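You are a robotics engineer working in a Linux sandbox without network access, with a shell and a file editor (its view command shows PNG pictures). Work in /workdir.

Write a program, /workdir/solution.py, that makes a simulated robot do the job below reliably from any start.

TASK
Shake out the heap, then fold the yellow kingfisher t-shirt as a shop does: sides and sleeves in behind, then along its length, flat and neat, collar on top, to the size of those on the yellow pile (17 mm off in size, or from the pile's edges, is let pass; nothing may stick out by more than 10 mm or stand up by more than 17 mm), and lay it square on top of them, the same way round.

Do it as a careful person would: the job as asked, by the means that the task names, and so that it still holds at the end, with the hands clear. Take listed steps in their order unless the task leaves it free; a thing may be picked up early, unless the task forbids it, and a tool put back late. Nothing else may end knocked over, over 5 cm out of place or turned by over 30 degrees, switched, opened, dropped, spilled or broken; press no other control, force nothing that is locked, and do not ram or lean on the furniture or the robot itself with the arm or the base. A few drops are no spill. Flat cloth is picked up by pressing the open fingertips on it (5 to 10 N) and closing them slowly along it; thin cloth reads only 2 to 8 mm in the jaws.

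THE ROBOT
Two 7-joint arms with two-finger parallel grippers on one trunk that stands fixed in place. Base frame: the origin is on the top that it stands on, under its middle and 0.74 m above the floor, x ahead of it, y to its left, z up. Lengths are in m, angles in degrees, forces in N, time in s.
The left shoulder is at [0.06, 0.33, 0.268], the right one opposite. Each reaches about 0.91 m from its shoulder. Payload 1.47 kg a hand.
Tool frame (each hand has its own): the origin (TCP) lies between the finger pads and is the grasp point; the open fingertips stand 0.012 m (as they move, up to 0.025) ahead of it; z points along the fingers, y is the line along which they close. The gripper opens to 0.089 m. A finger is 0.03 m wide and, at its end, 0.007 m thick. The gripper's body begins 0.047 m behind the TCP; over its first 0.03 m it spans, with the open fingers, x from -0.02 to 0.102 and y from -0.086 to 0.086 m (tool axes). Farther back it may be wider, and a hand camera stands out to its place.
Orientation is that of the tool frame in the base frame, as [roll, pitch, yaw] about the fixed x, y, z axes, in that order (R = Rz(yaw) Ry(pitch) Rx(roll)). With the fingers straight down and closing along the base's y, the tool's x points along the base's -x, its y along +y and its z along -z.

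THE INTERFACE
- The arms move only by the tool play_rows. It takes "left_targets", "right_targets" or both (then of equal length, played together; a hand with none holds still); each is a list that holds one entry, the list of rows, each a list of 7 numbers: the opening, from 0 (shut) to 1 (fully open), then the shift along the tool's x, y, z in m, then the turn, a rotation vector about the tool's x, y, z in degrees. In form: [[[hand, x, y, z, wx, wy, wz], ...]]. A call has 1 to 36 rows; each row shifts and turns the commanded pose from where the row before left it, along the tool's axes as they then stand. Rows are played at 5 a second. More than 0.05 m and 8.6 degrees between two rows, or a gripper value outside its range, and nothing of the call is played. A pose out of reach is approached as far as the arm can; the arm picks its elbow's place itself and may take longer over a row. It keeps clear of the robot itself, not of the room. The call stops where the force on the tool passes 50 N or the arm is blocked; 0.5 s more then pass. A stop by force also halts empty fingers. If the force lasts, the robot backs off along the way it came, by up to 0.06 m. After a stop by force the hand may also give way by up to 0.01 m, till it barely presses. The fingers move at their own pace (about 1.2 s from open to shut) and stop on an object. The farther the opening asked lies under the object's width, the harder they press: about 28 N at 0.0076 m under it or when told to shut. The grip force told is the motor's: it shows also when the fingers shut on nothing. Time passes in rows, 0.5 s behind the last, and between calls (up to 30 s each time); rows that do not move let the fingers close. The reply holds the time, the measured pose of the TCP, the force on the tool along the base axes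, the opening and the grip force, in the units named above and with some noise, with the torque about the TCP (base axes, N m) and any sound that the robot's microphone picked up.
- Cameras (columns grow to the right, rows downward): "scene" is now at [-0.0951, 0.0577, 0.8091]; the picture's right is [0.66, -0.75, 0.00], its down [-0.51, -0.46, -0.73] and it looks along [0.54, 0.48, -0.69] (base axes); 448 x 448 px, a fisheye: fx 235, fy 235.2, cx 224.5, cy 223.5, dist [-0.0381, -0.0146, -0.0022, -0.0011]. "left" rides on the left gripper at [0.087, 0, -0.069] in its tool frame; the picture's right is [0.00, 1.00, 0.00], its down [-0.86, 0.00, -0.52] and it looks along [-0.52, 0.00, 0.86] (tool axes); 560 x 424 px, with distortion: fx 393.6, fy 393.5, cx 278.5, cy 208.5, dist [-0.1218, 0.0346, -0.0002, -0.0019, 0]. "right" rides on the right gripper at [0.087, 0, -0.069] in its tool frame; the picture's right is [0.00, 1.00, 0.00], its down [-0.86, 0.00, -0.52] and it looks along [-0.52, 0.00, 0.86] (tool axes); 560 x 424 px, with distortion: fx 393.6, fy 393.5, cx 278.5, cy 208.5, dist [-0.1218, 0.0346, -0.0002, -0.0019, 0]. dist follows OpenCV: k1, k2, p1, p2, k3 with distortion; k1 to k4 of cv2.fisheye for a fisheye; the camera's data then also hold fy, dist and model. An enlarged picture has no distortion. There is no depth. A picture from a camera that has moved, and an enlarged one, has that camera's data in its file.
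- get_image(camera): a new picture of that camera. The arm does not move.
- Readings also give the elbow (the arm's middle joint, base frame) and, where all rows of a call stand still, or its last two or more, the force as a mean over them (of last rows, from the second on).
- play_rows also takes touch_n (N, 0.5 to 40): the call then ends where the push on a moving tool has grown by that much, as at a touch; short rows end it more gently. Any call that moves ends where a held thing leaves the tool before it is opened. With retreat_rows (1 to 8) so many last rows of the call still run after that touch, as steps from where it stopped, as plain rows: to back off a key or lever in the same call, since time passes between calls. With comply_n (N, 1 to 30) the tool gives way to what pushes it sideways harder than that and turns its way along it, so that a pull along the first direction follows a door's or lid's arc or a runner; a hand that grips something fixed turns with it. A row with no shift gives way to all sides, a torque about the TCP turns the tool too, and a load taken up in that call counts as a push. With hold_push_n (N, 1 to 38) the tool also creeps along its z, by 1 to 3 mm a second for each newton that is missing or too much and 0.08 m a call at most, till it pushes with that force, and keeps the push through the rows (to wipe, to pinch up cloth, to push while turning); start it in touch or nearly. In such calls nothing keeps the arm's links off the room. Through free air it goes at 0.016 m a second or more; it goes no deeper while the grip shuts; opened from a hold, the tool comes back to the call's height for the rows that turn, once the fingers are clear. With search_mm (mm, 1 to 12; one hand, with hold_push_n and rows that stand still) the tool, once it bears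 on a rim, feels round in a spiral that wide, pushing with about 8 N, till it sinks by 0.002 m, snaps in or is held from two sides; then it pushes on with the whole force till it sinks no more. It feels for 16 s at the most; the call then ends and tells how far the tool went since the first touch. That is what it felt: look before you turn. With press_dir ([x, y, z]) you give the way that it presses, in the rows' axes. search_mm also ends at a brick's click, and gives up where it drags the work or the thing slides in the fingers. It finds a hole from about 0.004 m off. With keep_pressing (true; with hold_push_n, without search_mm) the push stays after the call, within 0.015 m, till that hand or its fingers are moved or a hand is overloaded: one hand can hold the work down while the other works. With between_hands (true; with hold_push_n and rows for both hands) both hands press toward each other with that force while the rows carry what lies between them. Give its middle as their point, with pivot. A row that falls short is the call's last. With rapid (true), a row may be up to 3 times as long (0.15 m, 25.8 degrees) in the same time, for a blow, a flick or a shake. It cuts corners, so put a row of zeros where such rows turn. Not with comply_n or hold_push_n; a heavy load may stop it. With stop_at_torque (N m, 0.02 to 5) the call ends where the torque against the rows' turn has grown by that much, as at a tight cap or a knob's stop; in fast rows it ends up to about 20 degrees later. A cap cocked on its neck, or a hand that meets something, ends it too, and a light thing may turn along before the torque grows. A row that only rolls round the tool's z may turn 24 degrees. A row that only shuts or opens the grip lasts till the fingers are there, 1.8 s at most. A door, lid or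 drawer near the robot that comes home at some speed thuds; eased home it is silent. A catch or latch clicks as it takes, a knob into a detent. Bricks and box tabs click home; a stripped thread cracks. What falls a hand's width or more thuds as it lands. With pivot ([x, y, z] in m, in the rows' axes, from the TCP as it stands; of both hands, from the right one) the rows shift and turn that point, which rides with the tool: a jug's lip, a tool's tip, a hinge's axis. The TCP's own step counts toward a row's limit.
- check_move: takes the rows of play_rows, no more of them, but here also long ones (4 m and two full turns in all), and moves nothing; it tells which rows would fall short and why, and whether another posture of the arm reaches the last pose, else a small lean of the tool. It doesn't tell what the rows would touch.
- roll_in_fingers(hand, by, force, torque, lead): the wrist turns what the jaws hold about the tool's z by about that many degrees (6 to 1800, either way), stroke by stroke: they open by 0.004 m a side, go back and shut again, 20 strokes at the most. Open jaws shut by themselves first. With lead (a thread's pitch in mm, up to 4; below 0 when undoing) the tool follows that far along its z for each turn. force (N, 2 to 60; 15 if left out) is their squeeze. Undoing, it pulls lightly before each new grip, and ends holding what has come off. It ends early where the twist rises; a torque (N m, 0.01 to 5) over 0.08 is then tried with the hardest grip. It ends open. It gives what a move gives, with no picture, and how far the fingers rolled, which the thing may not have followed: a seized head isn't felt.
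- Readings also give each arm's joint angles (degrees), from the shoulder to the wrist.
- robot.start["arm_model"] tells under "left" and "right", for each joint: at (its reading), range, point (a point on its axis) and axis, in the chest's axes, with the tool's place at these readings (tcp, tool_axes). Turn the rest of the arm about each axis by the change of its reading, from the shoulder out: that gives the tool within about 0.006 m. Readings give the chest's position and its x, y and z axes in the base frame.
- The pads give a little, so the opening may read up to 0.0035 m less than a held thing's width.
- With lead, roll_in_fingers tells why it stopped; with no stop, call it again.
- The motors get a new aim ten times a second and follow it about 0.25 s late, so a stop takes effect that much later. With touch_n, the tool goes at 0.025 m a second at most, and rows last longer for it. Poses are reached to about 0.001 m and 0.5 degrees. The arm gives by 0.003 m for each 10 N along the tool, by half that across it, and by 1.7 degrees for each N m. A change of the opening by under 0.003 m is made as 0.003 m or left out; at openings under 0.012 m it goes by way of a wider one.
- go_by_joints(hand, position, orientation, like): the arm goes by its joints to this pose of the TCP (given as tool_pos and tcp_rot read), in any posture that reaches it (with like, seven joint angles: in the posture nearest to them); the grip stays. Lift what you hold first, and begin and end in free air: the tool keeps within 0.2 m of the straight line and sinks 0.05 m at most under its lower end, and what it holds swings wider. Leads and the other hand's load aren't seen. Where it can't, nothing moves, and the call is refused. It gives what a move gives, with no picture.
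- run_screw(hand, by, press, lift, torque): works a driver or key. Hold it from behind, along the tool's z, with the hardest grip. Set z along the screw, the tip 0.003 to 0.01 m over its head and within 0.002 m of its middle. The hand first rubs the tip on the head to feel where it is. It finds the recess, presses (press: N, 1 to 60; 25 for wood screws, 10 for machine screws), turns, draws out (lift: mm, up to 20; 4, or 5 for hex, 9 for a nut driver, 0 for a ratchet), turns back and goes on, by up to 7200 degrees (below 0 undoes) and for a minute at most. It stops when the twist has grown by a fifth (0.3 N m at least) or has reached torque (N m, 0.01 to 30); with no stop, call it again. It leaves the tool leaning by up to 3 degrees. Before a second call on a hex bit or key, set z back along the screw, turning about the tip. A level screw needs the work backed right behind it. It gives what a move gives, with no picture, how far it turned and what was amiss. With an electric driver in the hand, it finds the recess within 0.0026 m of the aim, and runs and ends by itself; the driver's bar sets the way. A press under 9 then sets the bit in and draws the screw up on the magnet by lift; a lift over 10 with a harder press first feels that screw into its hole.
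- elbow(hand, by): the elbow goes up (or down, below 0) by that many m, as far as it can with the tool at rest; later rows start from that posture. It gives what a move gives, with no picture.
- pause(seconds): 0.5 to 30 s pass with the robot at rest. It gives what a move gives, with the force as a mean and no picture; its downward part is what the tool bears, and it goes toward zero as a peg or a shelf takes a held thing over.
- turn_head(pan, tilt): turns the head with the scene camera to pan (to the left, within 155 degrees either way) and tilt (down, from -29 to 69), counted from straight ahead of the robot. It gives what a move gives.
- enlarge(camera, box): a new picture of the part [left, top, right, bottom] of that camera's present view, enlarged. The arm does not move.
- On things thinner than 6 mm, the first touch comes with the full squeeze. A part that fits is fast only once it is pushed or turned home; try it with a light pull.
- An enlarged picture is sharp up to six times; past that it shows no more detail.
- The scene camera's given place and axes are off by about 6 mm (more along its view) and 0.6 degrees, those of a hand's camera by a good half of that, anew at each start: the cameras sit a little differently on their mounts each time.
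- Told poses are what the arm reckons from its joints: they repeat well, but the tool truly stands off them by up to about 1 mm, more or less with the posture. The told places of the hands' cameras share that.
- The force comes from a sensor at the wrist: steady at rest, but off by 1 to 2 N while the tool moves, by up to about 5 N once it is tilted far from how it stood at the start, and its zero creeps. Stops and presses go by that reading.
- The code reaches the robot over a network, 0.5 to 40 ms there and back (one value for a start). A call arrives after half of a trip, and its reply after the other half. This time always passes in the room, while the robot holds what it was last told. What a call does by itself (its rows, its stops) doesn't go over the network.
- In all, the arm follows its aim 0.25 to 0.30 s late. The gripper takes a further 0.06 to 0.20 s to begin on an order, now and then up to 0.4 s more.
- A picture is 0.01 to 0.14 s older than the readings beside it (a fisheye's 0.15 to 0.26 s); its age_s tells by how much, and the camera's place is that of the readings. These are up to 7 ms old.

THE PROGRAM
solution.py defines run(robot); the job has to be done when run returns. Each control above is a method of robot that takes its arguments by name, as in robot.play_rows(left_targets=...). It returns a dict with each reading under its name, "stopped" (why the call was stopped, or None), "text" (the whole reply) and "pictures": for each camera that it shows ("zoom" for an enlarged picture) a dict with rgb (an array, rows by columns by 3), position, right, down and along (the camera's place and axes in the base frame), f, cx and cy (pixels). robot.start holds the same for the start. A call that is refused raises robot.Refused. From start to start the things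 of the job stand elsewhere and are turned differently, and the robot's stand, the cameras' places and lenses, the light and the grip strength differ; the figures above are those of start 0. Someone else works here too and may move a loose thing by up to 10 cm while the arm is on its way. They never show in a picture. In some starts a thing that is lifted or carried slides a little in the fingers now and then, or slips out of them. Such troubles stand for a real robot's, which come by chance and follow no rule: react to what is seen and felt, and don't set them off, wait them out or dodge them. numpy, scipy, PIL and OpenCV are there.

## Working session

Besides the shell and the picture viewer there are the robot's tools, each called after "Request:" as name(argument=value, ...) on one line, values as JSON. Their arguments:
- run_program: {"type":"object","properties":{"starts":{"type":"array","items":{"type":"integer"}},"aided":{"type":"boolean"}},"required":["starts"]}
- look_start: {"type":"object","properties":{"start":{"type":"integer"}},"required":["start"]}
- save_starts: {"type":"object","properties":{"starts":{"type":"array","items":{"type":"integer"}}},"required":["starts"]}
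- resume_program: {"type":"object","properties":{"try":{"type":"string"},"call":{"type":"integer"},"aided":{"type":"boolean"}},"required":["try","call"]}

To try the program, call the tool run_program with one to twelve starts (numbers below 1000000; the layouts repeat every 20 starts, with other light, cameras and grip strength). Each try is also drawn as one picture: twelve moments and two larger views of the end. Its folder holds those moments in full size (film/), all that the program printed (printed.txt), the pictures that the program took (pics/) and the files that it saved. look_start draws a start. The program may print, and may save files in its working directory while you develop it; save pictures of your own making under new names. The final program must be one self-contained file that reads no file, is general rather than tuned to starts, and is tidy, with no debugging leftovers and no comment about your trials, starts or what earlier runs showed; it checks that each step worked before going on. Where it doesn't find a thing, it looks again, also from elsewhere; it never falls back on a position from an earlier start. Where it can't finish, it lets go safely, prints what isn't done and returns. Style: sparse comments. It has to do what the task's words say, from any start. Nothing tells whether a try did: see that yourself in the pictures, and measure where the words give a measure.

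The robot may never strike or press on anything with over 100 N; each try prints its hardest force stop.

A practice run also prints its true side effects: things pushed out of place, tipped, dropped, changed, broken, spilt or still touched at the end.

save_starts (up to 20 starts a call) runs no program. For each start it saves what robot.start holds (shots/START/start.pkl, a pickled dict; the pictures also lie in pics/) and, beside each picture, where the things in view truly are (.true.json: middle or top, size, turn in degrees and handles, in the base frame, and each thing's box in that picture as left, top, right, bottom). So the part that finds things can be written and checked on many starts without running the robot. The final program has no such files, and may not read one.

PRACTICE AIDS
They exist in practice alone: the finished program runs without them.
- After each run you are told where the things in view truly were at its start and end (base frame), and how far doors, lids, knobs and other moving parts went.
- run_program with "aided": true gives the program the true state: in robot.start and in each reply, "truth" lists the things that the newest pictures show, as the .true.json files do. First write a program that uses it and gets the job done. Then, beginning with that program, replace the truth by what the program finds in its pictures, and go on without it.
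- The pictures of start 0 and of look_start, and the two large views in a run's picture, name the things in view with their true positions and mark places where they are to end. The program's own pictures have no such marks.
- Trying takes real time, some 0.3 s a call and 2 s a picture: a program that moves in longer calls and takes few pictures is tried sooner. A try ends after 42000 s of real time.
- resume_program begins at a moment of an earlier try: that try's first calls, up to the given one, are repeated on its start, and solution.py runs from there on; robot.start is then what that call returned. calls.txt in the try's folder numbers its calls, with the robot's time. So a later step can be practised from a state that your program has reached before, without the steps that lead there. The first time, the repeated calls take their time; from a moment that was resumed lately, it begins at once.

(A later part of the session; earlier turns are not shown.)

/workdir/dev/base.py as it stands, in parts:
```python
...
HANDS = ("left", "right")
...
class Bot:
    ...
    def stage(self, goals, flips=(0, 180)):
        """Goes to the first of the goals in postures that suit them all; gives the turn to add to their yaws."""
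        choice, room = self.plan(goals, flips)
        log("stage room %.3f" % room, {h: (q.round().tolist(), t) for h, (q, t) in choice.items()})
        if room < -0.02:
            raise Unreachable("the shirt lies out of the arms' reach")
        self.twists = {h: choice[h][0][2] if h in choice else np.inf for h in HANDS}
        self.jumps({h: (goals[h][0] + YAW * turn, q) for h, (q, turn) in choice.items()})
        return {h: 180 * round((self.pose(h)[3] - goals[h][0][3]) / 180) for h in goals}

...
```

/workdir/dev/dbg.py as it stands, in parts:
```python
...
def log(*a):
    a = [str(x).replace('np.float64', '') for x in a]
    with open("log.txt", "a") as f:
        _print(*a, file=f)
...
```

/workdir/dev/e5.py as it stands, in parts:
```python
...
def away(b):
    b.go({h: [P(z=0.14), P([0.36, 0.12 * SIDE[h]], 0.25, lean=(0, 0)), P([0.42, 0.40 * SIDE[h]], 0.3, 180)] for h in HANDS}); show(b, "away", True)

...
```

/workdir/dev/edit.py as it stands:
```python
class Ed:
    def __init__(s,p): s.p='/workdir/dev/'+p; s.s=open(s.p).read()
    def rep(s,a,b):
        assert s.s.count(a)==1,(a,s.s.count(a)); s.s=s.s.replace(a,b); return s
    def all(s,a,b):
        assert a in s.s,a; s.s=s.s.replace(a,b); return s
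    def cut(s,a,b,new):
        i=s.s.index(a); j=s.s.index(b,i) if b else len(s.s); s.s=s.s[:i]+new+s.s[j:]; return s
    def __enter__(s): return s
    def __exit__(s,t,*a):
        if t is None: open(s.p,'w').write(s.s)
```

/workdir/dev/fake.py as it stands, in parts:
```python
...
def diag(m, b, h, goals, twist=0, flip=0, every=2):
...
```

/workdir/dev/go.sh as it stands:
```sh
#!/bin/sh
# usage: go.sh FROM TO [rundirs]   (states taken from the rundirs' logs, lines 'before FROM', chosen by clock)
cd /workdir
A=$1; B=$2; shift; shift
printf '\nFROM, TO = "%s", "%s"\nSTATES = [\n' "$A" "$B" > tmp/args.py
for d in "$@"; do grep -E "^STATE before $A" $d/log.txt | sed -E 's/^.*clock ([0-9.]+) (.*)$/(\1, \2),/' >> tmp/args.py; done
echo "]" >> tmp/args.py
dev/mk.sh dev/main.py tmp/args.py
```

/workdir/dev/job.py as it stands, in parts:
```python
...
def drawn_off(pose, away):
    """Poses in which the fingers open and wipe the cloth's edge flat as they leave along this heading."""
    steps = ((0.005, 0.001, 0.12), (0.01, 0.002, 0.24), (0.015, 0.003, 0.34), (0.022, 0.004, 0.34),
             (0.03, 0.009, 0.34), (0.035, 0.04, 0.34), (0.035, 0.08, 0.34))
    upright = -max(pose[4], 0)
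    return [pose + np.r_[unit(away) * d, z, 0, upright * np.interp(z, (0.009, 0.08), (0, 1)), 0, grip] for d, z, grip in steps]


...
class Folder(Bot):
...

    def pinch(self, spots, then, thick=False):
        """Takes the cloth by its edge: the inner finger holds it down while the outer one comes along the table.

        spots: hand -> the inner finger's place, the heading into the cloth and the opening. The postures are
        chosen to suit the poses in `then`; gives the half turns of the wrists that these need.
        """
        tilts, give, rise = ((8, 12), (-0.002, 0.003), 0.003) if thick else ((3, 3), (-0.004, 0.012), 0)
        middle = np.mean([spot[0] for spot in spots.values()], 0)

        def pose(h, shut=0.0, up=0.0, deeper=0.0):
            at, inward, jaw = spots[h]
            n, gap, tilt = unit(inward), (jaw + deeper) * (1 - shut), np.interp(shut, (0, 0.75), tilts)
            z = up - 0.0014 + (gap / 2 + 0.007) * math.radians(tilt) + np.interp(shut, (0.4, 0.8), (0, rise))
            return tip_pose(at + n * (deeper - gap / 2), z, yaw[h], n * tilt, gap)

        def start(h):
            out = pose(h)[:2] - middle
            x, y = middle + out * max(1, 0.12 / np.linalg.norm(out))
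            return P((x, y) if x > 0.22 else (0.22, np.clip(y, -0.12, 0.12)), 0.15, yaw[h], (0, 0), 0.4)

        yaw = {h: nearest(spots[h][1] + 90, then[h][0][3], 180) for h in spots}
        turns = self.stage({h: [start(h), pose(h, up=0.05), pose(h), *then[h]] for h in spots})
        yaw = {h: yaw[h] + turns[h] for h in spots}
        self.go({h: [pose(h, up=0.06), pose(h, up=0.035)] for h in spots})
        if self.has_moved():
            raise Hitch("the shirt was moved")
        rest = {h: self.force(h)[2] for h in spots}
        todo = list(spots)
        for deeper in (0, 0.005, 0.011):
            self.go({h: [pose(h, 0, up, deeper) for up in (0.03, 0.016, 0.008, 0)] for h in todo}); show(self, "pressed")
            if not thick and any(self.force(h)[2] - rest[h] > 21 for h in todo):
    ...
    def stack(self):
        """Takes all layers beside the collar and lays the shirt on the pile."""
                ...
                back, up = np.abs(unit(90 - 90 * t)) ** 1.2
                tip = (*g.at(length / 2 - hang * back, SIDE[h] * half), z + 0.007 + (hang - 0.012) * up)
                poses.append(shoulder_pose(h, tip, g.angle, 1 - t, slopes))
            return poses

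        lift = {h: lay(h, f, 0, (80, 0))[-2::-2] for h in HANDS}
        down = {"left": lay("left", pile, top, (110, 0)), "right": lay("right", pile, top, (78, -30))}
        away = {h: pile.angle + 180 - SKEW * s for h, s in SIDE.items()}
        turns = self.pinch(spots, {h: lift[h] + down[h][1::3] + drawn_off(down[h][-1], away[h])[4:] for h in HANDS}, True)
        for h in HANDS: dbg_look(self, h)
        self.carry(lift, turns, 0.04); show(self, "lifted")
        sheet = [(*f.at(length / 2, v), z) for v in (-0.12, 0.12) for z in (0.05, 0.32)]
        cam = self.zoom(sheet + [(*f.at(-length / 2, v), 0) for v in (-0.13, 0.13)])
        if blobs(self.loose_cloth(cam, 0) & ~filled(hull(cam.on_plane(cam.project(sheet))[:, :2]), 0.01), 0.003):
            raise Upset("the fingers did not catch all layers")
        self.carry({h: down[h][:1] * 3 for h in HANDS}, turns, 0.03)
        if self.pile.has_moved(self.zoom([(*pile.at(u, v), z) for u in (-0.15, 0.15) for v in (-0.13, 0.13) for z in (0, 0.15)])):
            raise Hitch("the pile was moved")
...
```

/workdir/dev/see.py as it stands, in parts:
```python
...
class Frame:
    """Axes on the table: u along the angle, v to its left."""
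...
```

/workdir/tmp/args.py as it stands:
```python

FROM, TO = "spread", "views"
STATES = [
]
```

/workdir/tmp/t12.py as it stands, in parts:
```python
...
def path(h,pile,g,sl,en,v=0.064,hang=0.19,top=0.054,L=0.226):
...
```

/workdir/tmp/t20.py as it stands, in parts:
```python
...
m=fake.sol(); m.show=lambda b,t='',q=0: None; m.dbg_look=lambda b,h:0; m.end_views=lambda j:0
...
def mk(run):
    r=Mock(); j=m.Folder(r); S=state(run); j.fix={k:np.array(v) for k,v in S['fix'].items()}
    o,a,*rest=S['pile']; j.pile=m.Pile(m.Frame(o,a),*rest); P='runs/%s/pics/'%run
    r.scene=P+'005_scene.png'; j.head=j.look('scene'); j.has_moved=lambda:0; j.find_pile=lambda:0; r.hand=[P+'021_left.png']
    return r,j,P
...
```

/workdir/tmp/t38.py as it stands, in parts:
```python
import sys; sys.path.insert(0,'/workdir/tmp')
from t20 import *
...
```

```bash
cd /workdir && python3 - <<'E'
import sys; sys.path.insert(0,'dev')
from edit import Ed
with Ed('job.py') as e:
    e.rep("def pinch(self, spots, then, thick=False):","def pinch(self, spots, then, thick=False, flips=(0, 180)):")
    e.rep("""        turns = self.stage({h: [start(h), pose(h, up=0.05), pose(h), *then[h]] for h in spots})
""","""        turns = self.stage({h: [start(h), pose(h, up=0.05), pose(h), *then[h]] for h in spots}, flips)
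""")
    e.rep("""        turns = self.pinch(spots, {h: lift[h] + down[h][1::3] + drawn_off(down[h][-1], away[h])[4:] for h in HANDS}, True)
""","""        # The hands work so close together that both cameras have to face outward.
        turns = self.pinch(spots, {h: lift[h] + down[h][1::3] + drawn_off(down[h][-1], away[h])[4:] for h in HANDS}, True, (180,))
""")
E
dev/go.sh spread views >/dev/null
cat > tmp/t44.py <<'E'
import sys; sys.path.insert(0,'/workdir/tmp')
from t20 import *
out=[]
def lg(*a):
    s=' '.join(str(x) for x in a).replace('np.float64','')
    if s.startswith(('stage room','ELBOW','   rooms')): out.append(s[:190])
m.log=lg
class Done(Exception): pass
r,j,P=mk('042_start417')
for pk in ((0.345,-0.013,-8),(0.338,-0.045,-3),(0.345,-0.041,0),(0.348,0.01,0),(0.341,-0.04,-10),(0.327,-0.04,-12),(0.343,-0.002,-9),(0.345,0.0,4),(0.345,-0.02,8),(0.32,-0.02,-15)):
  for pl in ((0.335,0.407,0),(0.34,0.417,14),(0.338,0.41,-9),(0.366,0.40,5),(0.335,0.426,6),(0.3356,0.391,6.4)):
    r,j,P=mk('042_start417'); out.clear()
    j.pile=j.pile._replace(frame=m.Frame(pl[:2],pl[2])); j.lower_half=0.21
    j.survey=lambda z=0: None; j.outline=np.array([[0.3,0],[0.4,0],[0.4,0.1]]); j.look_down=lambda *a: None
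    m.folded_shirt=lambda *a: (m.Frame(pk[:2],pk[2]),0.223,0.185)
    def jumps(p): raise Done
    j.park=lambda *a: None; j.jumps=jumps
    try: j.stack()
    except Done: pass
    except m.Upset as e: out.append('UPSET '+str(e))
    print(pk,pl,' '.join(out).replace('.0,',',').replace('stage room',''))
E
python3 tmp/t44.py
```

```text
(0.345, -0.013, -8) (0.335, 0.407, 0)    rooms [ 0.02  -0.014  0.021] links 0.049  -0.014 {'left': ([99, -44, -50, 155, -37, 62, 142.0], (180.0)), 'right': ([52, -34, 0, 161, -0, 53, 132.0], (-180.0))}
(0.345, -0.013, -8) (0.34, 0.417, 14)    rooms [0.008 0.018 0.046] links 0.069  0.008 {'left': ([72, -32, -25, 157, -16, 53, 124.0], (180.0)), 'right': ([52, -34, 0, 161, -0, 53, 132.0], (-180.0))}
(0.345, -0.013, -8) (0.338, 0.41, -9)    rooms [ 0.021 -0.013  0.009] links 0.018  -0.013 {'left': ([99, -44, -50, 155, -37, 62, 142.0], (180.0)), 'right': ([77, -37, -25, 160, -18, 55, 147.0], (-180.0))}
(0.345, -0.013, -8) (0.366, 0.4, 5)    rooms [0.021 0.011 0.046] links 0.081  0.011 {'left': ([99, -44, -50, 155, -37, 62, 142.0], (180.0)), 'right': ([52, -34, 0, 161, -0, 53, 132.0], (-180.0))}
(0.345, -0.013, -8) (0.335, 0.426, 6)    rooms [0.009 0.007 0.031] links 0.052  0.007 {'left': ([72, -32, -25, 157, -16, 53, 124.0], (180.0)), 'right': ([52, -34, 0, 161, -0, 53, 132.0], (-180.0))}
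(0.345, -0.013, -8) (0.3356, 0.391, 6.4)    rooms [0.009 0.004 0.038] links 0.065  0.004 {'left': ([72, -32, -25, 157, -16, 53, 124.0], (180.0)), 'right': ([52, -34, 0, 161, -0, 53, 132.0], (-180.0))}
(0.338, -0.045, -3) (0.335, 0.407, 0)    rooms [ 0.016 -0.016  0.021] links 0.05  -0.016 {'left': ([80, -27, -25, 154, -14, 52, 135.0], (180.0)), 'right': ([46, -43, 0, 166, -0, 57, 121.0], (-180.0))}
(0.338, -0.045, -3) (0.34, 0.417, 14)    rooms [0.005 0.007 0.046] links 0.073  0.005 {'left': ([80, -27, -25, 154, -14, 52, 135.0], (180.0)), 'right': ([46, -43, 0, 166, -0, 57, 121.0], (-180.0))}
(0.338, -0.045, -3) (0.338, 0.41, -9)    rooms [ 0.016 -0.014  0.012] links 0.019  -0.014 {'left': ([80, -27, -25, 154, -14, 52, 135.0], (180.0)), 'right': ([70, -46, -25, 165, -21, 60, 138.0], (-180.0))}
(0.338, -0.045, -3) (0.366, 0.4, 5)    rooms [0.016 0.007 0.046] links 0.061  0.007 {'left': ([80, -27, -25, 154, -14, 52, 135.0], (180.0)), 'right': ([46, -43, 0, 166, -0, 57, 121.0], (-180.0))}
(0.338, -0.045, -3) (0.335, 0.426, 6)    rooms [0.012 0.006 0.031] links 0.052  0.006 {'left': ([80, -27, -25, 154, -14, 52, 135.0], (180.0)), 'right': ([46, -43, 0, 166, -0, 57, 121.0], (-180.0))}
(0.338, -0.045, -3) (0.3356, 0.391, 6.4)    rooms [0.012 0.003 0.038] links 0.069  0.003 {'left': ([80, -27, -25, 154, -14, 52, 135.0], (180.0)), 'right': ([46, -43, 0, 166, -0, 57, 121.0], (-180.0))}
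(0.345, -0.041, 0) (0.335, 0.407, 0)    rooms [ 0.018 -0.015  0.021] links 0.049  -0.015 {'left': ([80, -27, -25, 154, -14, 51, 138.0], (180.0)), 'right': ([44, -40, 0, 165, -0, 56, 116.0], (-180.0))}
(0.345, -0.041, 0) (0.34, 0.417, 14)    rooms [0.018 0.007 0.042] links 0.042  0.007 {'left': ([55, -24, 0, 154, 0, 50, 127.0], (180.0)), 'right': ([19, -44, 25, 164, 20, 59, 99.0], (-180.0))}
(0.345, -0.041, 0) (0.338, 0.41, -9)    rooms [ 0.018 -0.012  0.012] links 0.018  -0.012 {'left': ([80, -27, -25, 154, -14, 51, 138.0], (180.0)), 'right': ([68, -44, -25, 164, -20, 59, 132.0], (-180.0))}
(0.345, -0.041, 0) (0.366, 0.4, 5)    rooms [0.018 0.006 0.046] links 0.062  0.006 {'left': ([80, -27, -25, 154, -14, 51, 138.0], (180.0)), 'right': ([44, -40, 0, 165, -0, 56, 116.0], (-180.0))}
(0.345, -0.041, 0) (0.335, 0.426, 6)    rooms [0.011 0.006 0.031] links 0.052  0.006 {'left': ([80, -27, -25, 154, -14, 51, 138.0], (180.0)), 'right': ([44, -40, 0, 165, -0, 56, 116.0], (-180.0))}
(0.345, -0.041, 0) (0.3356, 0.391, 6.4)    rooms [0.011 0.004 0.038] links 0.069  0.004 {'left': ([80, -27, -25, 154, -14, 51, 138.0], (180.0)), 'right': ([44, -40, 0, 165, -0, 56, 116.0], (-180.0))}
(0.348, 0.01, 0) (0.335, 0.407, 0)    rooms [ 0.015 -0.011  0.021] links 0.048  -0.011 {'left': ([73, -37, -25, 160, -18, 55, 134.0], (180.0)), 'right': ([51, -30, 0, 158, -0, 52, 123.0], (-180.0))}
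(0.348, 0.01, 0) (0.34, 0.417, 14)    rooms [0.005 0.013 0.046] links 0.072  0.005 {'left': ([73, -37, -25, 160, -18, 55, 134.0], (180.0)), 'right': ([51, -30, 0, 158, -0, 52, 123.0], (-180.0))}
(0.348, 0.01, 0) (0.338, 0.41, -9)    rooms [ 0.015 -0.022  0.012] links 0.015  -0.022 {'left': ([73, -37, -25, 160, -18, 55, 134.0], (180.0)), 'right': ([75, -32, -25, 158, -16, 53, 136.0], (-180.0))} UPSET the shirt lies out of the arms' reach
(0.348, 0.01, 0) (0.366, 0.4, 5)    rooms [0.015 0.013 0.046] links 0.061  0.013 {'left': ([73, -37, -25, 160, -18, 55, 134.0], (180.0)), 'right': ([51, -30, 0, 158, -0, 52, 123.0], (-180.0))}
(0.348, 0.01, 0) (0.335, 0.426, 6)    rooms [0.012 0.01  0.031] links 0.05  0.010 {'left': ([73, -37, -25, 160, -18, 55, 134.0], (180.0)), 'right': ([51, -30, 0, 158, -0, 52, 123.0], (-180.0))}
(0.348, 0.01, 0) (0.3356, 0.391, 6.4)    rooms [0.012 0.007 0.038] links 0.069  0.007 {'left': ([73, -37, -25, 160, -18, 55, 134.0], (180.0)), 'right': ([51, -30, 0, 158, -0, 52, 123.0], (-180.0))}
(0.341, -0.04, -10) (0.335, 0.407, 0)    rooms [ 0.009 -0.007  0.021] links 0.036  -0.007 {'left': ([75, -27, -25, 154, -14, 52, 124.0], (180.0)), 'right': ([75, -44, -25, 164, -20, 59, 149.0], (-180.0))}
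(0.341, -0.04, -10) (0.34, 0.417, 14)    rooms [0.009 0.011 0.046] links 0.067  0.009 {'left': ([75, -27, -25, 154, -14, 52, 124.0], (180.0)), 'right': ([51, -40, 0, 165, -0, 56, 133.0], (-180.0))}
(0.341, -0.04, -10) (0.338, 0.41, -9)    rooms [ 0.009 -0.015  0.012] links 0.019  -0.015 {'left': ([75, -27, -25, 154, -14, 52, 124.0], (180.0)), 'right': ([75, -44, -25, 164, -20, 59, 149.0], (-180.0))}
(0.341, -0.04, -10) (0.366, 0.4, 5)    rooms [0.014 0.009 0.046] links 0.079  0.009 {'left': ([101, -38, -50, 153, -33, 59, 139.0], (180.0)), 'right': ([51, -40, 0, 165, -0, 56, 133.0], (-180.0))}
(0.341, -0.04, -10) (0.335, 0.426, 6)    rooms [0.009 0.004 0.031] links 0.05  0.004 {'left': ([75, -27, -25, 154, -14, 52, 124.0], (180.0)), 'right': ([51, -40, 0, 165, -0, 56, 133.0], (-180.0))}
(0.341, -0.04, -10) (0.3356, 0.391, 6.4)    rooms [0.009 0.001 0.038] links 0.063  0.001 {'left': ([75, -27, -25, 154, -14, 52, 124.0], (180.0)), 'right': ([51, -40, 0, 165, -0, 56, 133.0], (-180.0))}
(0.327, -0.04, -12) (0.335, 0.407, 0)    rooms [ 0.016 -0.006  0.021] links 0.037  -0.006 {'left': ([103, -41, -50, 154, -35, 60, 140.0], (180.0)), 'right': ([77, -41, -25, 162, -19, 57, 152.0], (-180.0))}
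(0.327, -0.04, -12) (0.34, 0.417, 14)    rooms [0.008 0.008 0.046] links 0.069  0.008 {'left': ([76, -29, -25, 156, -15, 52, 123.0], (180.0)), 'right': ([53, -37, 0, 163, -0, 54, 137.0], (-180.0))}
(0.327, -0.04, -12) (0.338, 0.41, -9)    rooms [ 0.009 -0.017  0.012] links 0.02  -0.017 {'left': ([76, -29, -25, 156, -15, 52, 123.0], (180.0)), 'right': ([77, -41, -25, 162, -19, 57, 152.0], (-180.0))}
(0.327, -0.04, -12) (0.366, 0.4, 5)    rooms [0.016 0.008 0.046] links 0.08  0.008 {'left': ([103, -41, -50, 154, -35, 60, 140.0], (180.0)), 'right': ([53, -37, 0, 163, -0, 54, 137.0], (-180.0))}
(0.327, -0.04, -12) (0.335, 0.426, 6)    rooms [0.009 0.003 0.031] links 0.053  0.003 {'left': ([76, -29, -25, 156, -15, 52, 123.0], (180.0)), 'right': ([53, -37, 0, 163, -0, 54, 137.0], (-180.0))}
(0.327, -0.04, -12) (0.3356, 0.391, 6.4)    rooms [0.009 0.001 0.038] links 0.065  0.001 {'left': ([76, -29, -25, 156, -15, 52, 123.0], (180.0)), 'right': ([53, -37, 0, 163, -0, 54, 137.0], (-180.0))}
(0.343, -0.002, -9) (0.335, 0.407, 0)    rooms [ 0.021 -0.014  0.021] links 0.049  -0.014 {'left': ([97, -48, -50, 157, -39, 64, 140.0], (180.0)), 'right': ([55, -32, 0, 160, -0, 52, 136.0], (-180.0))}
(0.343, -0.002, -9) (0.34, 0.417, 14)    rooms [0.008 0.02  0.046] links 0.068  0.008 {'left': ([70, -34, -25, 159, -17, 54, 122.0], (180.0)), 'right': ([55, -32, 0, 160, -0, 52, 136.0], (-180.0))}
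(0.343, -0.002, -9) (0.338, 0.41, -9)    rooms [ 0.026 -0.015  0.008] links 0.017  -0.015 {'left': ([97, -48, -50, 157, -39, 64, 140.0], (180.0)), 'right': ([79, -35, -25, 159, -17, 54, 150.0], (-180.0))}
(0.343, -0.002, -9) (0.366, 0.4, 5)    rooms [0.026 0.012 0.046] links 0.081  0.012 {'left': ([97, -48, -50, 157, -39, 64, 140.0], (180.0)), 'right': ([55, -32, 0, 160, -0, 52, 136.0], (-180.0))}
(0.343, -0.002, -9) (0.335, 0.426, 6)    rooms [0.008 0.008 0.031] links 0.051  0.008 {'left': ([70, -34, -25, 159, -17, 54, 122.0], (180.0)), 'right': ([55, -32, 0, 160, -0, 52, 136.0], (-180.0))}
(0.343, -0.002, -9) (0.3356, 0.391, 6.4)    rooms [0.008 0.005 0.038] links 0.065  0.005 {'left': ([70, -34, -25, 159, -17, 54, 122.0], (180.0)), 'right': ([55, -32, 0, 160, -0, 52, 136.0], (-180.0))}
(0.345, 0.0, 4) (0.335, 0.407, 0)    rooms [ 0.019 -0.011  0.021] links 0.047  -0.011 {'left': ([77, -35, -25, 159, -17, 54, 142.0], (180.0)), 'right': ([48, -32, 0, 160, -0, 52, 116.0], (-180.0))}
(0.345, 0.0, 4) (0.34, 0.417, 14)    rooms [0.015 0.007 0.045] links 0.045  0.007 {'left': ([52, -32, 0, 160, 0, 52, 128.0], (180.0)), 'right': ([48, -32, 0, 160, -0, 52, 116.0], (-180.0))}
(0.345, 0.0, 4) (0.338, 0.41, -9)    rooms [ 0.021 -0.022  0.012] links 0.015  -0.022 {'left': ([77, -35, -25, 159, -17, 54, 142.0], (180.0)), 'right': ([72, -35, -25, 159, -17, 55, 130.0], (-180.0))} UPSET the shirt lies out of the arms' reach
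(0.345, 0.0, 4) (0.366, 0.4, 5)    rooms [0.021 0.007 0.046] links 0.067  0.007 {'left': ([77, -35, -25, 159, -17, 54, 142.0], (180.0)), 'right': ([48, -32, 0, 160, -0, 52, 116.0], (-180.0))}
(0.345, 0.0, 4) (0.335, 0.426, 6)    rooms [0.01  0.007 0.031] links 0.05  0.007 {'left': ([77, -35, -25, 159, -17, 54, 142.0], (180.0)), 'right': ([48, -32, 0, 160, -0, 52, 116.0], (-180.0))}
(0.345, 0.0, 4) (0.3356, 0.391, 6.4)    rooms [0.01  0.007 0.038] links 0.071  0.007 {'left': ([77, -35, -25, 159, -17, 54, 142.0], (180.0)), 'right': ([48, -32, 0, 160, -0, 52, 116.0], (-180.0))}
(0.345, -0.02, 8) (0.335, 0.407, 0)    rooms [ 0.011 -0.011  0.021] links 0.048  -0.011 {'left': ([81, -30, -25, 156, -15, 53, 149.0], (180.0)), 'right': ([43, -35, 0, 162, -0, 54, 107.0], (-180.0))}
(0.345, -0.02, 8) (0.34, 0.417, 14)    rooms [0.016 0.004 0.046] links 0.049  0.004 {'left': ([56, -27, 0, 156, 0, 51, 136.0], (180.0)), 'right': ([18, -38, 25, 161, 18, 56, 91.0], (-180.0))}
(0.345, -0.02, 8) (0.338, 0.41, -9)    rooms [ 0.011 -0.022  0.011] links 0.015  -0.022 {'left': ([81, -30, -25, 156, -15, 53, 149.0], (180.0)), 'right': ([67, -38, -25, 161, -18, 56, 122.0], (-180.0))} UPSET the shirt lies out of the arms' reach
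(0.345, -0.02, 8) (0.366, 0.4, 5)    rooms [0.011 0.003 0.046] links 0.07  0.003 {'left': ([81, -30, -25, 156, -15, 53, 149.0], (180.0)), 'right': ([43, -35, 0, 162, -0, 54, 107.0], (-180.0))}
(0.345, -0.02, 8) (0.335, 0.426, 6)    rooms [0.008 0.003 0.031] links 0.05  0.003 {'left': ([81, -30, -25, 156, -15, 53, 149.0], (180.0)), 'right': ([43, -35, 0, 162, -0, 54, 107.0], (-180.0))}
(0.345, -0.02, 8) (0.3356, 0.391, 6.4)    rooms [0.01  0.003 0.038] links 0.073  0.003 {'left': ([81, -30, -25, 156, -15, 53, 149.0], (180.0)), 'right': ([43, -35, 0, 162, -0, 54, 107.0], (-180.0))}
(0.32, -0.02, -15) (0.335, 0.407, 0)    rooms [ 0.021 -0.018  0.021] links 0.051  -0.018 {'left': ([100, -47, -50, 157, -39, 64, 137.0], (180.0)), 'right': ([55, -34, 0, 161, -0, 53, 142.0], (-180.0))}
(0.32, -0.02, -15) (0.34, 0.417, 14)    rooms [0.006 0.005 0.046] links 0.069  0.005 {'left': ([73, -34, -25, 159, -17, 54, 119.0], (180.0)), 'right': ([30, -37, 25, 160, 18, 55, 127.0], (-180.0))}
(0.32, -0.02, -15) (0.338, 0.41, -9)    rooms [ 0.023 -0.019  0.008] links 0.02  -0.019 {'left': ([100, -47, -50, 157, -39, 64, 137.0], (180.0)), 'right': ([79, -37, -25, 160, -18, 55, 156.0], (-180.0))}
(0.32, -0.02, -15) (0.366, 0.4, 5)    rooms [0.023 0.003 0.046] links 0.081  0.003 {'left': ([100, -47, -50, 157, -39, 64, 137.0], (180.0)), 'right': ([55, -34, 0, 161, -0, 53, 142.0], (-180.0))}
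(0.32, -0.02, -15) (0.335, 0.426, 6)    rooms [0.006 0.002 0.031] links 0.053  0.002 {'left': ([73, -34, -25, 159, -17, 54, 119.0], (180.0)), 'right': ([55, -34, 0, 161, -0, 53, 142.0], (-180.0))}
(0.32, -0.02, -15) (0.3356, 0.391, 6.4)    rooms [0.013 0.001 0.038] links 0.076  0.001 {'left': ([100, -47, -50, 157, -39, 64, 137.0], (180.0)), 'right': ([55, -34, 0, 161, -0, 53, 142.0], (-180.0))}
```

```bash
cd /workdir && python3 - <<'E'
import re,glob
for f in sorted(glob.glob('runs/04[012]_*/log.txt')+glob.glob('runs/039_*/log.txt')):
    L=open(f).read().split('\n')
    step=''
    for i,l in enumerate(L):
        if l.startswith('STATE before'): step=l.split()[2]
        if l.startswith('## ') and L[i+1].startswith('    l'):
            F=[eval(re.search(r'F (\[.*?\])',L[i+k]).group(1)) for k in (1,2)]
            P=[eval(re.search(r' (\[.*?\])',L[i+k]).group(1)) for k in (1,2)]
            if max(abs(F[0][1]),abs(F[1][1]),abs(F[0][0]),abs(F[1][0]))>7 or max(F[0][2],F[1][2])>22:
                if step!='stack': print(f[5:17],step,l[:28],P,F)
E
grep -h "stopped in row\|blocked" runs/04[012]_*/log.txt runs/039*/log.txt | grep -v "^##\|UPSET" | cut -c1-170
```

```text
039_start204 spread ## shut t=124.7 real=1442  [[0.1997, 0.1301, 0.026], [0.4985, 0.1292, 0.0266]] [[-3.6, 4.5, 25.4], [0.8, 1.2, 5.4]]
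039_start205 spread ## shut t=122.9 real=1498  [[0.1962, 0.1262, 0.026], [0.4943, 0.1368, 0.0266]] [[-3.0, 5.1, 22.8], [0.5, 1.5, 6.7]]
041_start414 smooth ## end t=384.5 real=2060  [[0.3359, 0.1606, 0.1101], [0.401, -0.4693, 0.3002]] [[-7.4, -0.9, -1.8], [-0.4, 0.1, -0.2]]
042_start407 spread ## shut t=123.2 real=728  [[0.2062, 0.1162, 0.026], [0.5022, 0.1186, 0.0267]] [[-2.5, 4.5, 23.5], [-0.5, 1.5, 6.7]]
stopped in row 6 (right hand): the force on the tool passed its limit at 66 N (the readings are from after the stop); the commanded pose is now the measured one
stopped in row 6 (right hand): the held thing left the tool; the commanded pose is now the measured one
stopped in row 6 (left hand): the force on the tool passed its limit at 50 N (the readings are from after the stop); the commanded pose is now the measured one
stopped in row 7 (left hand): the force on the tool passed its limit at 53 N (the readings are from after the stop); the commanded pose is now the measured one
stopped in row 4 (right hand): the force on the tool passed its limit at 66 N (the readings are from after the stop) (hand on the other arm); the commanded pose is now th
stopped in row 4 (right hand): the force on the tool passed its limit at 73 N (the readings are from after the stop) (hand on the other arm); the commanded pose is now th
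stopped in row 3 (right hand): the held thing left the tool; the commanded pose is now the measured one
```

```bash
cd /workdir && cat > tmp/t45.py <<'E'
import sys; sys.path.insert(0,'/workdir/tmp')
from t20 import *
m.log=lambda *a:None
class Done(Exception): pass
def goals_for(pk,pl):
    r,j,P=mk('042_start417')
    j.pile=j.pile._replace(frame=m.Frame(pl[:2],pl[2])); j.lower_half=0.21
    j.survey=lambda z=0: None; j.outline=np.array([[0.3,0],[0.4,0],[0.4,0.1]]); j.look_down=lambda *a: None
    m.folded_shirt=lambda *a: (m.Frame(pk[:2],pk[2]),0.223,0.185)
    G={}
    def stage(g,flips): G.update(g); raise Done
    j.park=lambda *a: None; j.stage=stage
    try: j.stack()
    except Done: pass
    return j,G
if __name__=='__main__':
  for pl in ((0.335,0.407,0),(0.338,0.41,-9)):
    j,G=goals_for((0.345,-0.013,-8),pl)
    for tw in (0,-25):
        print(pl,tw); fake.diag(m,j,'right',G['right'],tw,-180,2)
E
python3 tmp/t45.py | cut -c1-130
```

```text
(0.335, 0.407, 0) 0
0 [ 2.3e-01 -1.1e-01  1.5e-01  2.8e+02  0.0e+00  0.0e+00] [ 52. -34.  -0. 161.  -0.  53. 132.] miss 0.000 elb 0.04,0.36 base -0.00
2 [ 2.30e-01 -1.00e-01  1.30e-01  2.80e+02  2.63e+00  4.60e-01] [ 52. -29.   2. 163.  -1.  45. 135.] miss 0.000 elb 0.04,0.36 base
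4 [ 2.50e-01 -7.00e-02  8.00e-02  2.80e+02  7.88e+00  1.39e+00] [ 49. -16.   8. 164.  -8.  27. 143.] miss 0.000 elb 0.05,0.37 base
6 [ 2.50e-01 -7.00e-02  3.00e-02  2.80e+02  7.88e+00  1.39e+00] [ 43.  -4.  11. 164. -19.  14. 152.] miss 0.000 elb 0.07,0.37 base
8 [ 2.8000e-01 -8.0000e-02  8.0000e-02  2.7804e+02  1.3220e+01  8.4300e+00] [ 44. -16.   5. 167. -12.  14. 143.] miss 0.001 elb 0.
10 [ 3.1000e-01 -8.0000e-02  1.2000e-01  2.7557e+02  1.2710e+01  1.1710e+01] [ 48. -22.  -3. 165.  -5.  20. 134.] miss 0.000 elb 0
12 [ 3.5000e-01 -9.0000e-02  1.5000e-01  2.7241e+02  1.1610e+01  1.4210e+01] [ 49. -24. -11. 159.  -1.  26. 127.] miss 0.000 elb 0
14 [ 3.9000e-01 -9.0000e-02  1.8000e-01  2.6875e+02  1.0140e+01  1.5950e+01] [ 50. -21. -17. 152.   4.  31. 122.] miss 0.000 elb 0
16 [ 4.3000e-01 -1.0000e-01  1.9000e-01  2.6481e+02  8.3300e+00  1.6950e+01] [ 51. -15. -22. 143.   9.  35. 117.] miss 0.000 elb 0
18 [ 4.4000e-01 -1.0000e-01  2.6000e-01  2.6346e+02  7.6400e+00  1.7100e+01] [ 50. -18. -21. 135.   7.  48. 121.] miss 0.000 elb 0
20 [ 4.4000e-01 -6.0000e-02  2.8000e-01  2.6307e+02  9.8400e+00  1.7120e+01] [ 51. -16. -18. 129.   6.  48. 127.] miss 0.000 elb 0
22 [4.4000e-01 2.0000e-02 2.8000e-01 2.6364e+02 1.4940e+01 1.7010e+01] [ 53.  -8. -11. 126.   2.  40. 137.] miss 0.000 elb 0.06,0.
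24 [4.400e-01 1.000e-01 2.700e-01 2.642e+02 2.003e+01 1.691e+01] [ 56.   1.  -6. 119.  -7.  35. 150.] miss 0.000 elb 0.07,0.36 bas
26 [4.4000e-01 1.8000e-01 2.6000e-01 2.6476e+02 2.5130e+01 1.6800e+01] [ 60.  12.  -4. 108. -18.  33. 164.] miss 0.000 elb 0.08,0.
28 [4.3000e-01 2.5000e-01 2.5000e-01 2.6532e+02 3.0220e+01 1.6690e+01] [ 66.  24.  -6.  93. -27.  36. 174.] miss 0.000 elb 0.08,0.
30 [4.3000e-01 3.3000e-01 2.4000e-01 2.6588e+02 3.5320e+01 1.6590e+01] [ 71.  40.  -7.  71. -30.  42. 178.] miss 0.000 elb 0.09,0.
32 [3.8000e-01 3.3000e-01 2.3000e-01 2.7323e+02 3.2020e+01 1.8890e+01] [ 73.  34.  -5.  81. -32.  39. 177.] miss 0.000 elb 0.08,0.
34 [3.2000e-01 3.3000e-01 1.9000e-01 2.8014e+02 2.7670e+01 1.7790e+01] [ 75.  34.  -3.  86. -32.  38. 175.] miss 0.000 elb 0.08,0.
36 [2.8000e-01 3.3000e-01 1.4000e-01 2.8542e+02 2.2180e+01 1.3000e+01] [ 75.  38.   1.  84. -29.  42. 169.] miss 0.000 elb 0.08,0.
38 [2.700e-01 3.400e-01 9.000e-02 2.880e+02 1.141e+01 3.710e+00] [ 71.  50.   7.  68. -19.  57. 157.] miss 0.000 elb 0.09,0.32 bas
40 [2.30e-01 3.30e-01 1.30e-01 2.88e+02 6.43e+00 3.71e+00] [ 70.  44.  11.  72. -15.  60. 156.] miss 0.000 elb 0.08,0.33 base 0.37
42 [2.30e-01 3.30e-01 1.70e-01 2.88e+02 0.00e+00 3.71e+00] [ 67.  44.  14.  65.  -9.  68. 152.] miss 0.000 elb 0.09,0.33 base 0.38
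(0.335, 0.407, 0) -25
0 [ 2.3e-01 -1.1e-01  1.5e-01  2.8e+02  0.0e+00  0.0e+00] [ 77. -37. -25. 160. -18.  55. 147.] miss 0.000 elb 0.06,0.35 base 0.007
2 [ 2.30e-01 -1.00e-01  1.30e-01  2.80e+02  2.63e+00  4.60e-01] [ 77. -32. -25. 162. -20.  47. 149.] miss 0.000 elb 0.06,0.36 base
4 [ 2.50e-01 -7.00e-02  8.00e-02  2.80e+02  7.88e+00  1.39e+00] [ 77. -17. -24. 163. -26.  29. 156.] miss 0.000 elb 0.06,0.37 base
6 [ 2.50e-01 -7.00e-02  3.00e-02  2.80e+02  7.88e+00  1.39e+00] [ 77.  -4. -25. 164. -27.  15. 158.] miss 0.000 elb 0.07,0.37 base
8 [ 2.8000e-01 -8.0000e-02  8.0000e-02  2.7804e+02  1.3220e+01  8.4300e+00] [ 71. -17. -27. 166. -38.  18. 161.] miss 0.000 elb 0.
10 [ 3.1000e-01 -8.0000e-02  1.2000e-01  2.7557e+02  1.2710e+01  1.1710e+01] [ 72. -25. -33. 164. -32.  24. 153.] miss 0.000 elb 0
12 [ 3.5000e-01 -9.0000e-02  1.5000e-01  2.7241e+02  1.1610e+01  1.4210e+01] [ 74. -28. -39. 158. -27.  29. 145.] miss 0.000 elb 0
14 [ 3.9000e-01 -9.0000e-02  1.8000e-01  2.6875e+02  1.0140e+01  1.5950e+01] [ 77. -27. -45. 151. -21.  33. 139.] miss 0.000 elb 0
16 [ 4.3000e-01 -1.0000e-01  1.9000e-01  2.6481e+02  8.3300e+00  1.6950e+01] [ 82. -23. -53. 143. -13.  36. 134.] miss 0.000 elb 0
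18 [ 4.4000e-01 -1.0000e-01  2.6000e-01  2.6346e+02  7.6400e+00  1.7100e+01] [ 81. -27. -49. 134. -13.  48. 136.] miss 0.000 elb 0
20 [ 4.4000e-01 -6.0000e-02  2.8000e-01  2.6307e+02  9.8400e+00  1.7120e+01] [ 83. -23. -47. 129. -11.  49. 139.] miss 0.000 elb 0
22 [4.4000e-01 2.0000e-02 2.8000e-01 2.6364e+02 1.4940e+01 1.7010e+01] [ 88. -12. -45. 126.  -9.  40. 145.] miss 0.000 elb 0.07,0.
24 [4.400e-01 1.000e-01 2.700e-01 2.642e+02 2.003e+01 1.691e+01] [ 92.   1. -43. 119.  -6.  34. 149.] miss 0.000 elb 0.07,0.36 bas
26 [4.4000e-01 1.8000e-01 2.6000e-01 2.6476e+02 2.5130e+01 1.6800e+01] [ 93.  15. -41. 108.  -2.  32. 153.] miss 0.000 elb 0.07,0.
28 [4.3000e-01 2.5000e-01 2.5000e-01 2.6532e+02 3.0220e+01 1.6690e+01] [ 93.  29. -39.  94.  -1.  33. 158.] miss 0.000 elb 0.07,0.
30 [4.3000e-01 3.3000e-01 2.4000e-01 2.6588e+02 3.5320e+01 1.6590e+01] [ 90.  45. -38.  73.   0.  39. 163.] miss 0.000 elb 0.07,0.
32 [3.8000e-01 3.3000e-01 2.3000e-01 2.7323e+02 3.2020e+01 1.8890e+01] [ 96.  39. -37.  83.  -2.  34. 160.] miss 0.000 elb 0.06,0.
34 [3.2000e-01 3.3000e-01 1.9000e-01 2.8014e+02 2.7670e+01 1.7790e+01] [ 99.  38. -34.  88.  -3.  34. 158.] miss 0.000 elb 0.06,0.
36 [2.8000e-01 3.3000e-01 1.4000e-01 2.8542e+02 2.2180e+01 1.3000e+01] [ 98.  42. -29.  86.  -0.  38. 153.] miss 0.000 elb 0.06,0.
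38 [2.700e-01 3.400e-01 9.000e-02 2.880e+02 1.141e+01 3.710e+00] [ 88.  52. -20.  69.   7.  55. 145.] miss 0.000 elb 0.07,0.32 bas
40 [2.30e-01 3.30e-01 1.30e-01 2.88e+02 6.43e+00 3.71e+00] [ 89.  45. -18.  72.   9.  60. 144.] miss 0.000 elb 0.07,0.32 base 0.37
42 [2.30e-01 3.30e-01 1.70e-01 2.88e+02 0.00e+00 3.71e+00] [ 84.  44. -16.  65.  13.  68. 141.] miss 0.000 elb 0.07,0.33 base 0.38
(0.338, 0.41, -9) 0
0 [ 2.3e-01 -1.1e-01  1.5e-01  2.8e+02  0.0e+00  0.0e+00] [ 52. -34.  -0. 161.  -0.  53. 132.] miss 0.000 elb 0.04,0.36 base -0.00
2 [ 2.30e-01 -1.00e-01  1.30e-01  2.80e+02  2.63e+00  4.60e-01] [ 52. -29.   2. 163.  -1.  45. 135.] miss 0.000 elb 0.04,0.36 base
4 [ 2.50e-01 -7.00e-02  8.00e-02  2.80e+02  7.88e+00  1.39e+00] [ 49. -16.   8. 164.  -8.  27. 143.] miss 0.000 elb 0.05,0.37 base
6 [ 2.50e-01 -7.00e-02  3.00e-02  2.80e+02  7.88e+00  1.39e+00] [ 43.  -4.  11. 164. -19.  14. 152.] miss 0.000 elb 0.07,0.37 base
8 [ 2.8000e-01 -8.0000e-02  8.0000e-02  2.7804e+02  1.3220e+01  8.4300e+00] [ 44. -16.   5. 167. -12.  14. 143.] miss 0.001 elb 0.
10 [ 3.1000e-01 -8.0000e-02  1.2000e-01  2.7557e+02  1.2710e+01  1.1710e+01] [ 48. -22.  -3. 165.  -5.  20. 134.] miss 0.000 elb 0
12 [ 3.5000e-01 -9.0000e-02  1.5000e-01  2.7241e+02  1.1610e+01  1.4210e+01] [ 49. -24. -11. 159.  -1.  26. 127.] miss 0.000 elb 0
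14 [ 3.9000e-01 -9.0000e-02  1.8000e-01  2.6875e+02  1.0140e+01  1.5950e+01] [ 50. -21. -17. 152.   4.  31. 122.] miss 0.000 elb 0
16 [ 4.3000e-01 -1.0000e-01  1.9000e-01  2.6481e+02  8.3300e+00  1.6950e+01] [ 51. -15. -22. 143.   9.  35. 117.] miss 0.000 elb 0
18 [ 4.4000e-01 -1.0000e-01  2.6000e-01  2.6346e+02  7.6400e+00  1.7100e+01] [ 50. -18. -21. 135.   7.  48. 121.] miss 0.000 elb 0
20 [ 4.4000e-01 -6.0000e-02  2.8000e-01  2.6226e+02  1.0040e+01  1.6600e+01] [ 51. -16. -17. 129.   5.  49. 128.] miss 0.000 elb 0
22 [4.4000e-01 1.0000e-02 2.8000e-01 2.6118e+02 1.5530e+01 1.5450e+01] [ 52.  -9. -10. 126.  -1.  41. 142.] miss 0.000 elb 0.06,0.
24 [4.3000e-01 9.0000e-02 2.7000e-01 2.6011e+02 2.1020e+01 1.4300e+01] [ 54.   0.  -4. 119. -11.  37. 158.] miss 0.000 elb 0.07,0.
26 [4.3000e-01 1.7000e-01 2.6000e-01 2.5903e+02 2.6500e+01 1.3150e+01] [ 59.  11.  -2. 107. -23.  38. 173.] miss 0.000 elb 0.08,0.
28 [4.3000e-01 2.5000e-01 2.5000e-01 2.5796e+02 3.1990e+01 1.2010e+01] [ 65.  24.  -3.  92. -32.  43. 185.] miss 0.000 elb 0.08,0.
30 [4.2000e-01 3.2000e-01 2.4000e-01 2.5688e+02 3.7480e+01 1.0860e+01] [ 71.  40.  -4.  70. -36.  50. 190.] miss 0.000 elb 0.09,0.
32 [3.7000e-01 3.3000e-01 2.3000e-01 2.6423e+02 3.4580e+01 1.3640e+01] [ 73.  36.  -2.  77. -37.  47. 188.] miss 0.000 elb 0.08,0.
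34 [3.1000e-01 3.4000e-01 1.9000e-01 2.7114e+02 3.0110e+01 1.3240e+01] [ 75.  37.   1.  80. -36.  48. 186.] miss 0.000 elb 0.08,0.
36 [2.7000e-01 3.5000e-01 1.4000e-01 2.7642e+02 2.3940e+01 9.3700e+00] [ 75.  43.   5.  76. -32.  51. 180.] miss 0.000 elb 0.08,0.
38 [2.600e-01 3.500e-01 9.000e-02 2.790e+02 1.185e+01 1.880e+00] [ 71.  56.  11.  58. -22.  64. 167.] miss 0.000 elb 0.09,0.31 bas
40 [2.30e-01 3.50e-01 1.30e-01 2.79e+02 6.68e+00 1.88e+00] [ 71.  51.  14.  60. -18.  68. 167.] miss 0.000 elb 0.08,0.32 base 0.40
42 [2.30e-01 3.50e-01 1.70e-01 2.79e+02 0.00e+00 1.88e+00] [ 68.  53.  17.  51. -13.  77. 162.] miss 0.000 elb 0.09,0.31 base 0.40
(0.338, 0.41, -9) -25
0 [ 2.3e-01 -1.1e-01  1.5e-01  2.8e+02  0.0e+00  0.0e+00] [ 77. -37. -25. 160. -18.  55. 147.] miss 0.000 elb 0.06,0.35 base 0.007
2 [ 2.30e-01 -1.00e-01  1.30e-01  2.80e+02  2.63e+00  4.60e-01] [ 77. -32. -25. 162. -20.  47. 149.] miss 0.000 elb 0.06,0.36 base
4 [ 2.50e-01 -7.00e-02  8.00e-02  2.80e+02  7.88e+00  1.39e+00] [ 77. -17. -24. 163. -26.  29. 156.] miss 0.000 elb 0.06,0.37 base
6 [ 2.50e-01 -7.00e-02  3.00e-02  2.80e+02  7.88e+00  1.39e+00] [ 77.  -4. -25. 164. -27.  15. 158.] miss 0.000 elb 0.07,0.37 base
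8 [ 2.8000e-01 -8.0000e-02  8.0000e-02  2.7804e+02  1.3220e+01  8.4300e+00] [ 71. -17. -27. 166. -38.  18. 161.] miss 0.000 elb 0.
10 [ 3.1000e-01 -8.0000e-02  1.2000e-01  2.7557e+02  1.2710e+01  1.1710e+01] [ 72. -25. -33. 164. -32.  24. 153.] miss 0.000 elb 0
12 [ 3.5000e-01 -9.0000e-02  1.5000e-01  2.7241e+02  1.1610e+01  1.4210e+01] [ 74. -28. -39. 158. -27.  29. 145.] miss 0.000 elb 0
14 [ 3.9000e-01 -9.0000e-02  1.8000e-01  2.6875e+02  1.0140e+01  1.5950e+01] [ 77. -27. -45. 151. -21.  33. 139.] miss 0.000 elb 0
16 [ 4.3000e-01 -1.0000e-01  1.9000e-01  2.6481e+02  8.3300e+00  1.6950e+01] [ 82. -23. -53. 143. -13.  36. 134.] miss 0.000 elb 0
18 [ 4.4000e-01 -1.0000e-01  2.6000e-01  2.6346e+02  7.6400e+00  1.7100e+01] [ 81. -27. -49. 134. -13.  48. 136.] miss 0.000 elb 0
20 [ 4.4000e-01 -6.0000e-02  2.8000e-01  2.6226e+02  1.0040e+01  1.6600e+01] [ 83. -23. -46. 129. -12.  49. 141.] miss 0.000 elb 0
22 [4.4000e-01 1.0000e-02 2.8000e-01 2.6118e+02 1.5530e+01 1.5450e+01] [ 87. -12. -42. 126. -11.  41. 149.] miss 0.000 elb 0.07,0.
24 [4.3000e-01 9.0000e-02 2.7000e-01 2.6011e+02 2.1020e+01 1.4300e+01] [ 89.   1. -39. 119. -11.  37. 157.] miss 0.000 elb 0.07,0.
26 [4.3000e-01 1.7000e-01 2.6000e-01 2.5903e+02 2.6500e+01 1.3150e+01] [ 92.  14. -37. 108. -11.  36. 165.] miss 0.000 elb 0.07,0.
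28 [4.3000e-01 2.5000e-01 2.5000e-01 2.5796e+02 3.1990e+01 1.2010e+01] [ 92.  28. -36.  93. -10.  38. 172.] miss 0.000 elb 0.07,0.
30 [4.2000e-01 3.2000e-01 2.4000e-01 2.5688e+02 3.7480e+01 1.0860e+01] [ 91.  44. -36.  71.  -9.  45. 177.] miss 0.000 elb 0.07,0.
32 [3.7000e-01 3.3000e-01 2.3000e-01 2.6423e+02 3.4580e+01 1.3640e+01] [ 95.  40. -34.  79. -10.  42. 174.] miss 0.000 elb 0.06,0.
34 [3.1000e-01 3.4000e-01 1.9000e-01 2.7114e+02 3.0110e+01 1.3240e+01] [ 97.  40. -31.  81. -10.  42. 172.] miss 0.000 elb 0.06,0.
36 [2.7000e-01 3.5000e-01 1.4000e-01 2.7642e+02 2.3940e+01 9.3700e+00] [ 95.  45. -25.  77.  -6.  46. 167.] miss 0.000 elb 0.06,0.
38 [2.600e-01 3.500e-01 9.000e-02 2.790e+02 1.185e+01 1.880e+00] [ 86.  56. -16.  59.   2.  61. 157.] miss 0.000 elb 0.07,0.31 bas
40 [2.30e-01 3.50e-01 1.30e-01 2.79e+02 6.68e+00 1.88e+00] [ 86.  51. -14.  60.   5.  66. 156.] miss 0.000 elb 0.07,0.32 base 0.40
42 [2.30e-01 3.50e-01 1.70e-01 2.79e+02 0.00e+00 1.88e+00] [ 81.  52. -11.  51.   9.  76. 154.] miss 0.000 elb 0.08,0.31 base 0.40
```

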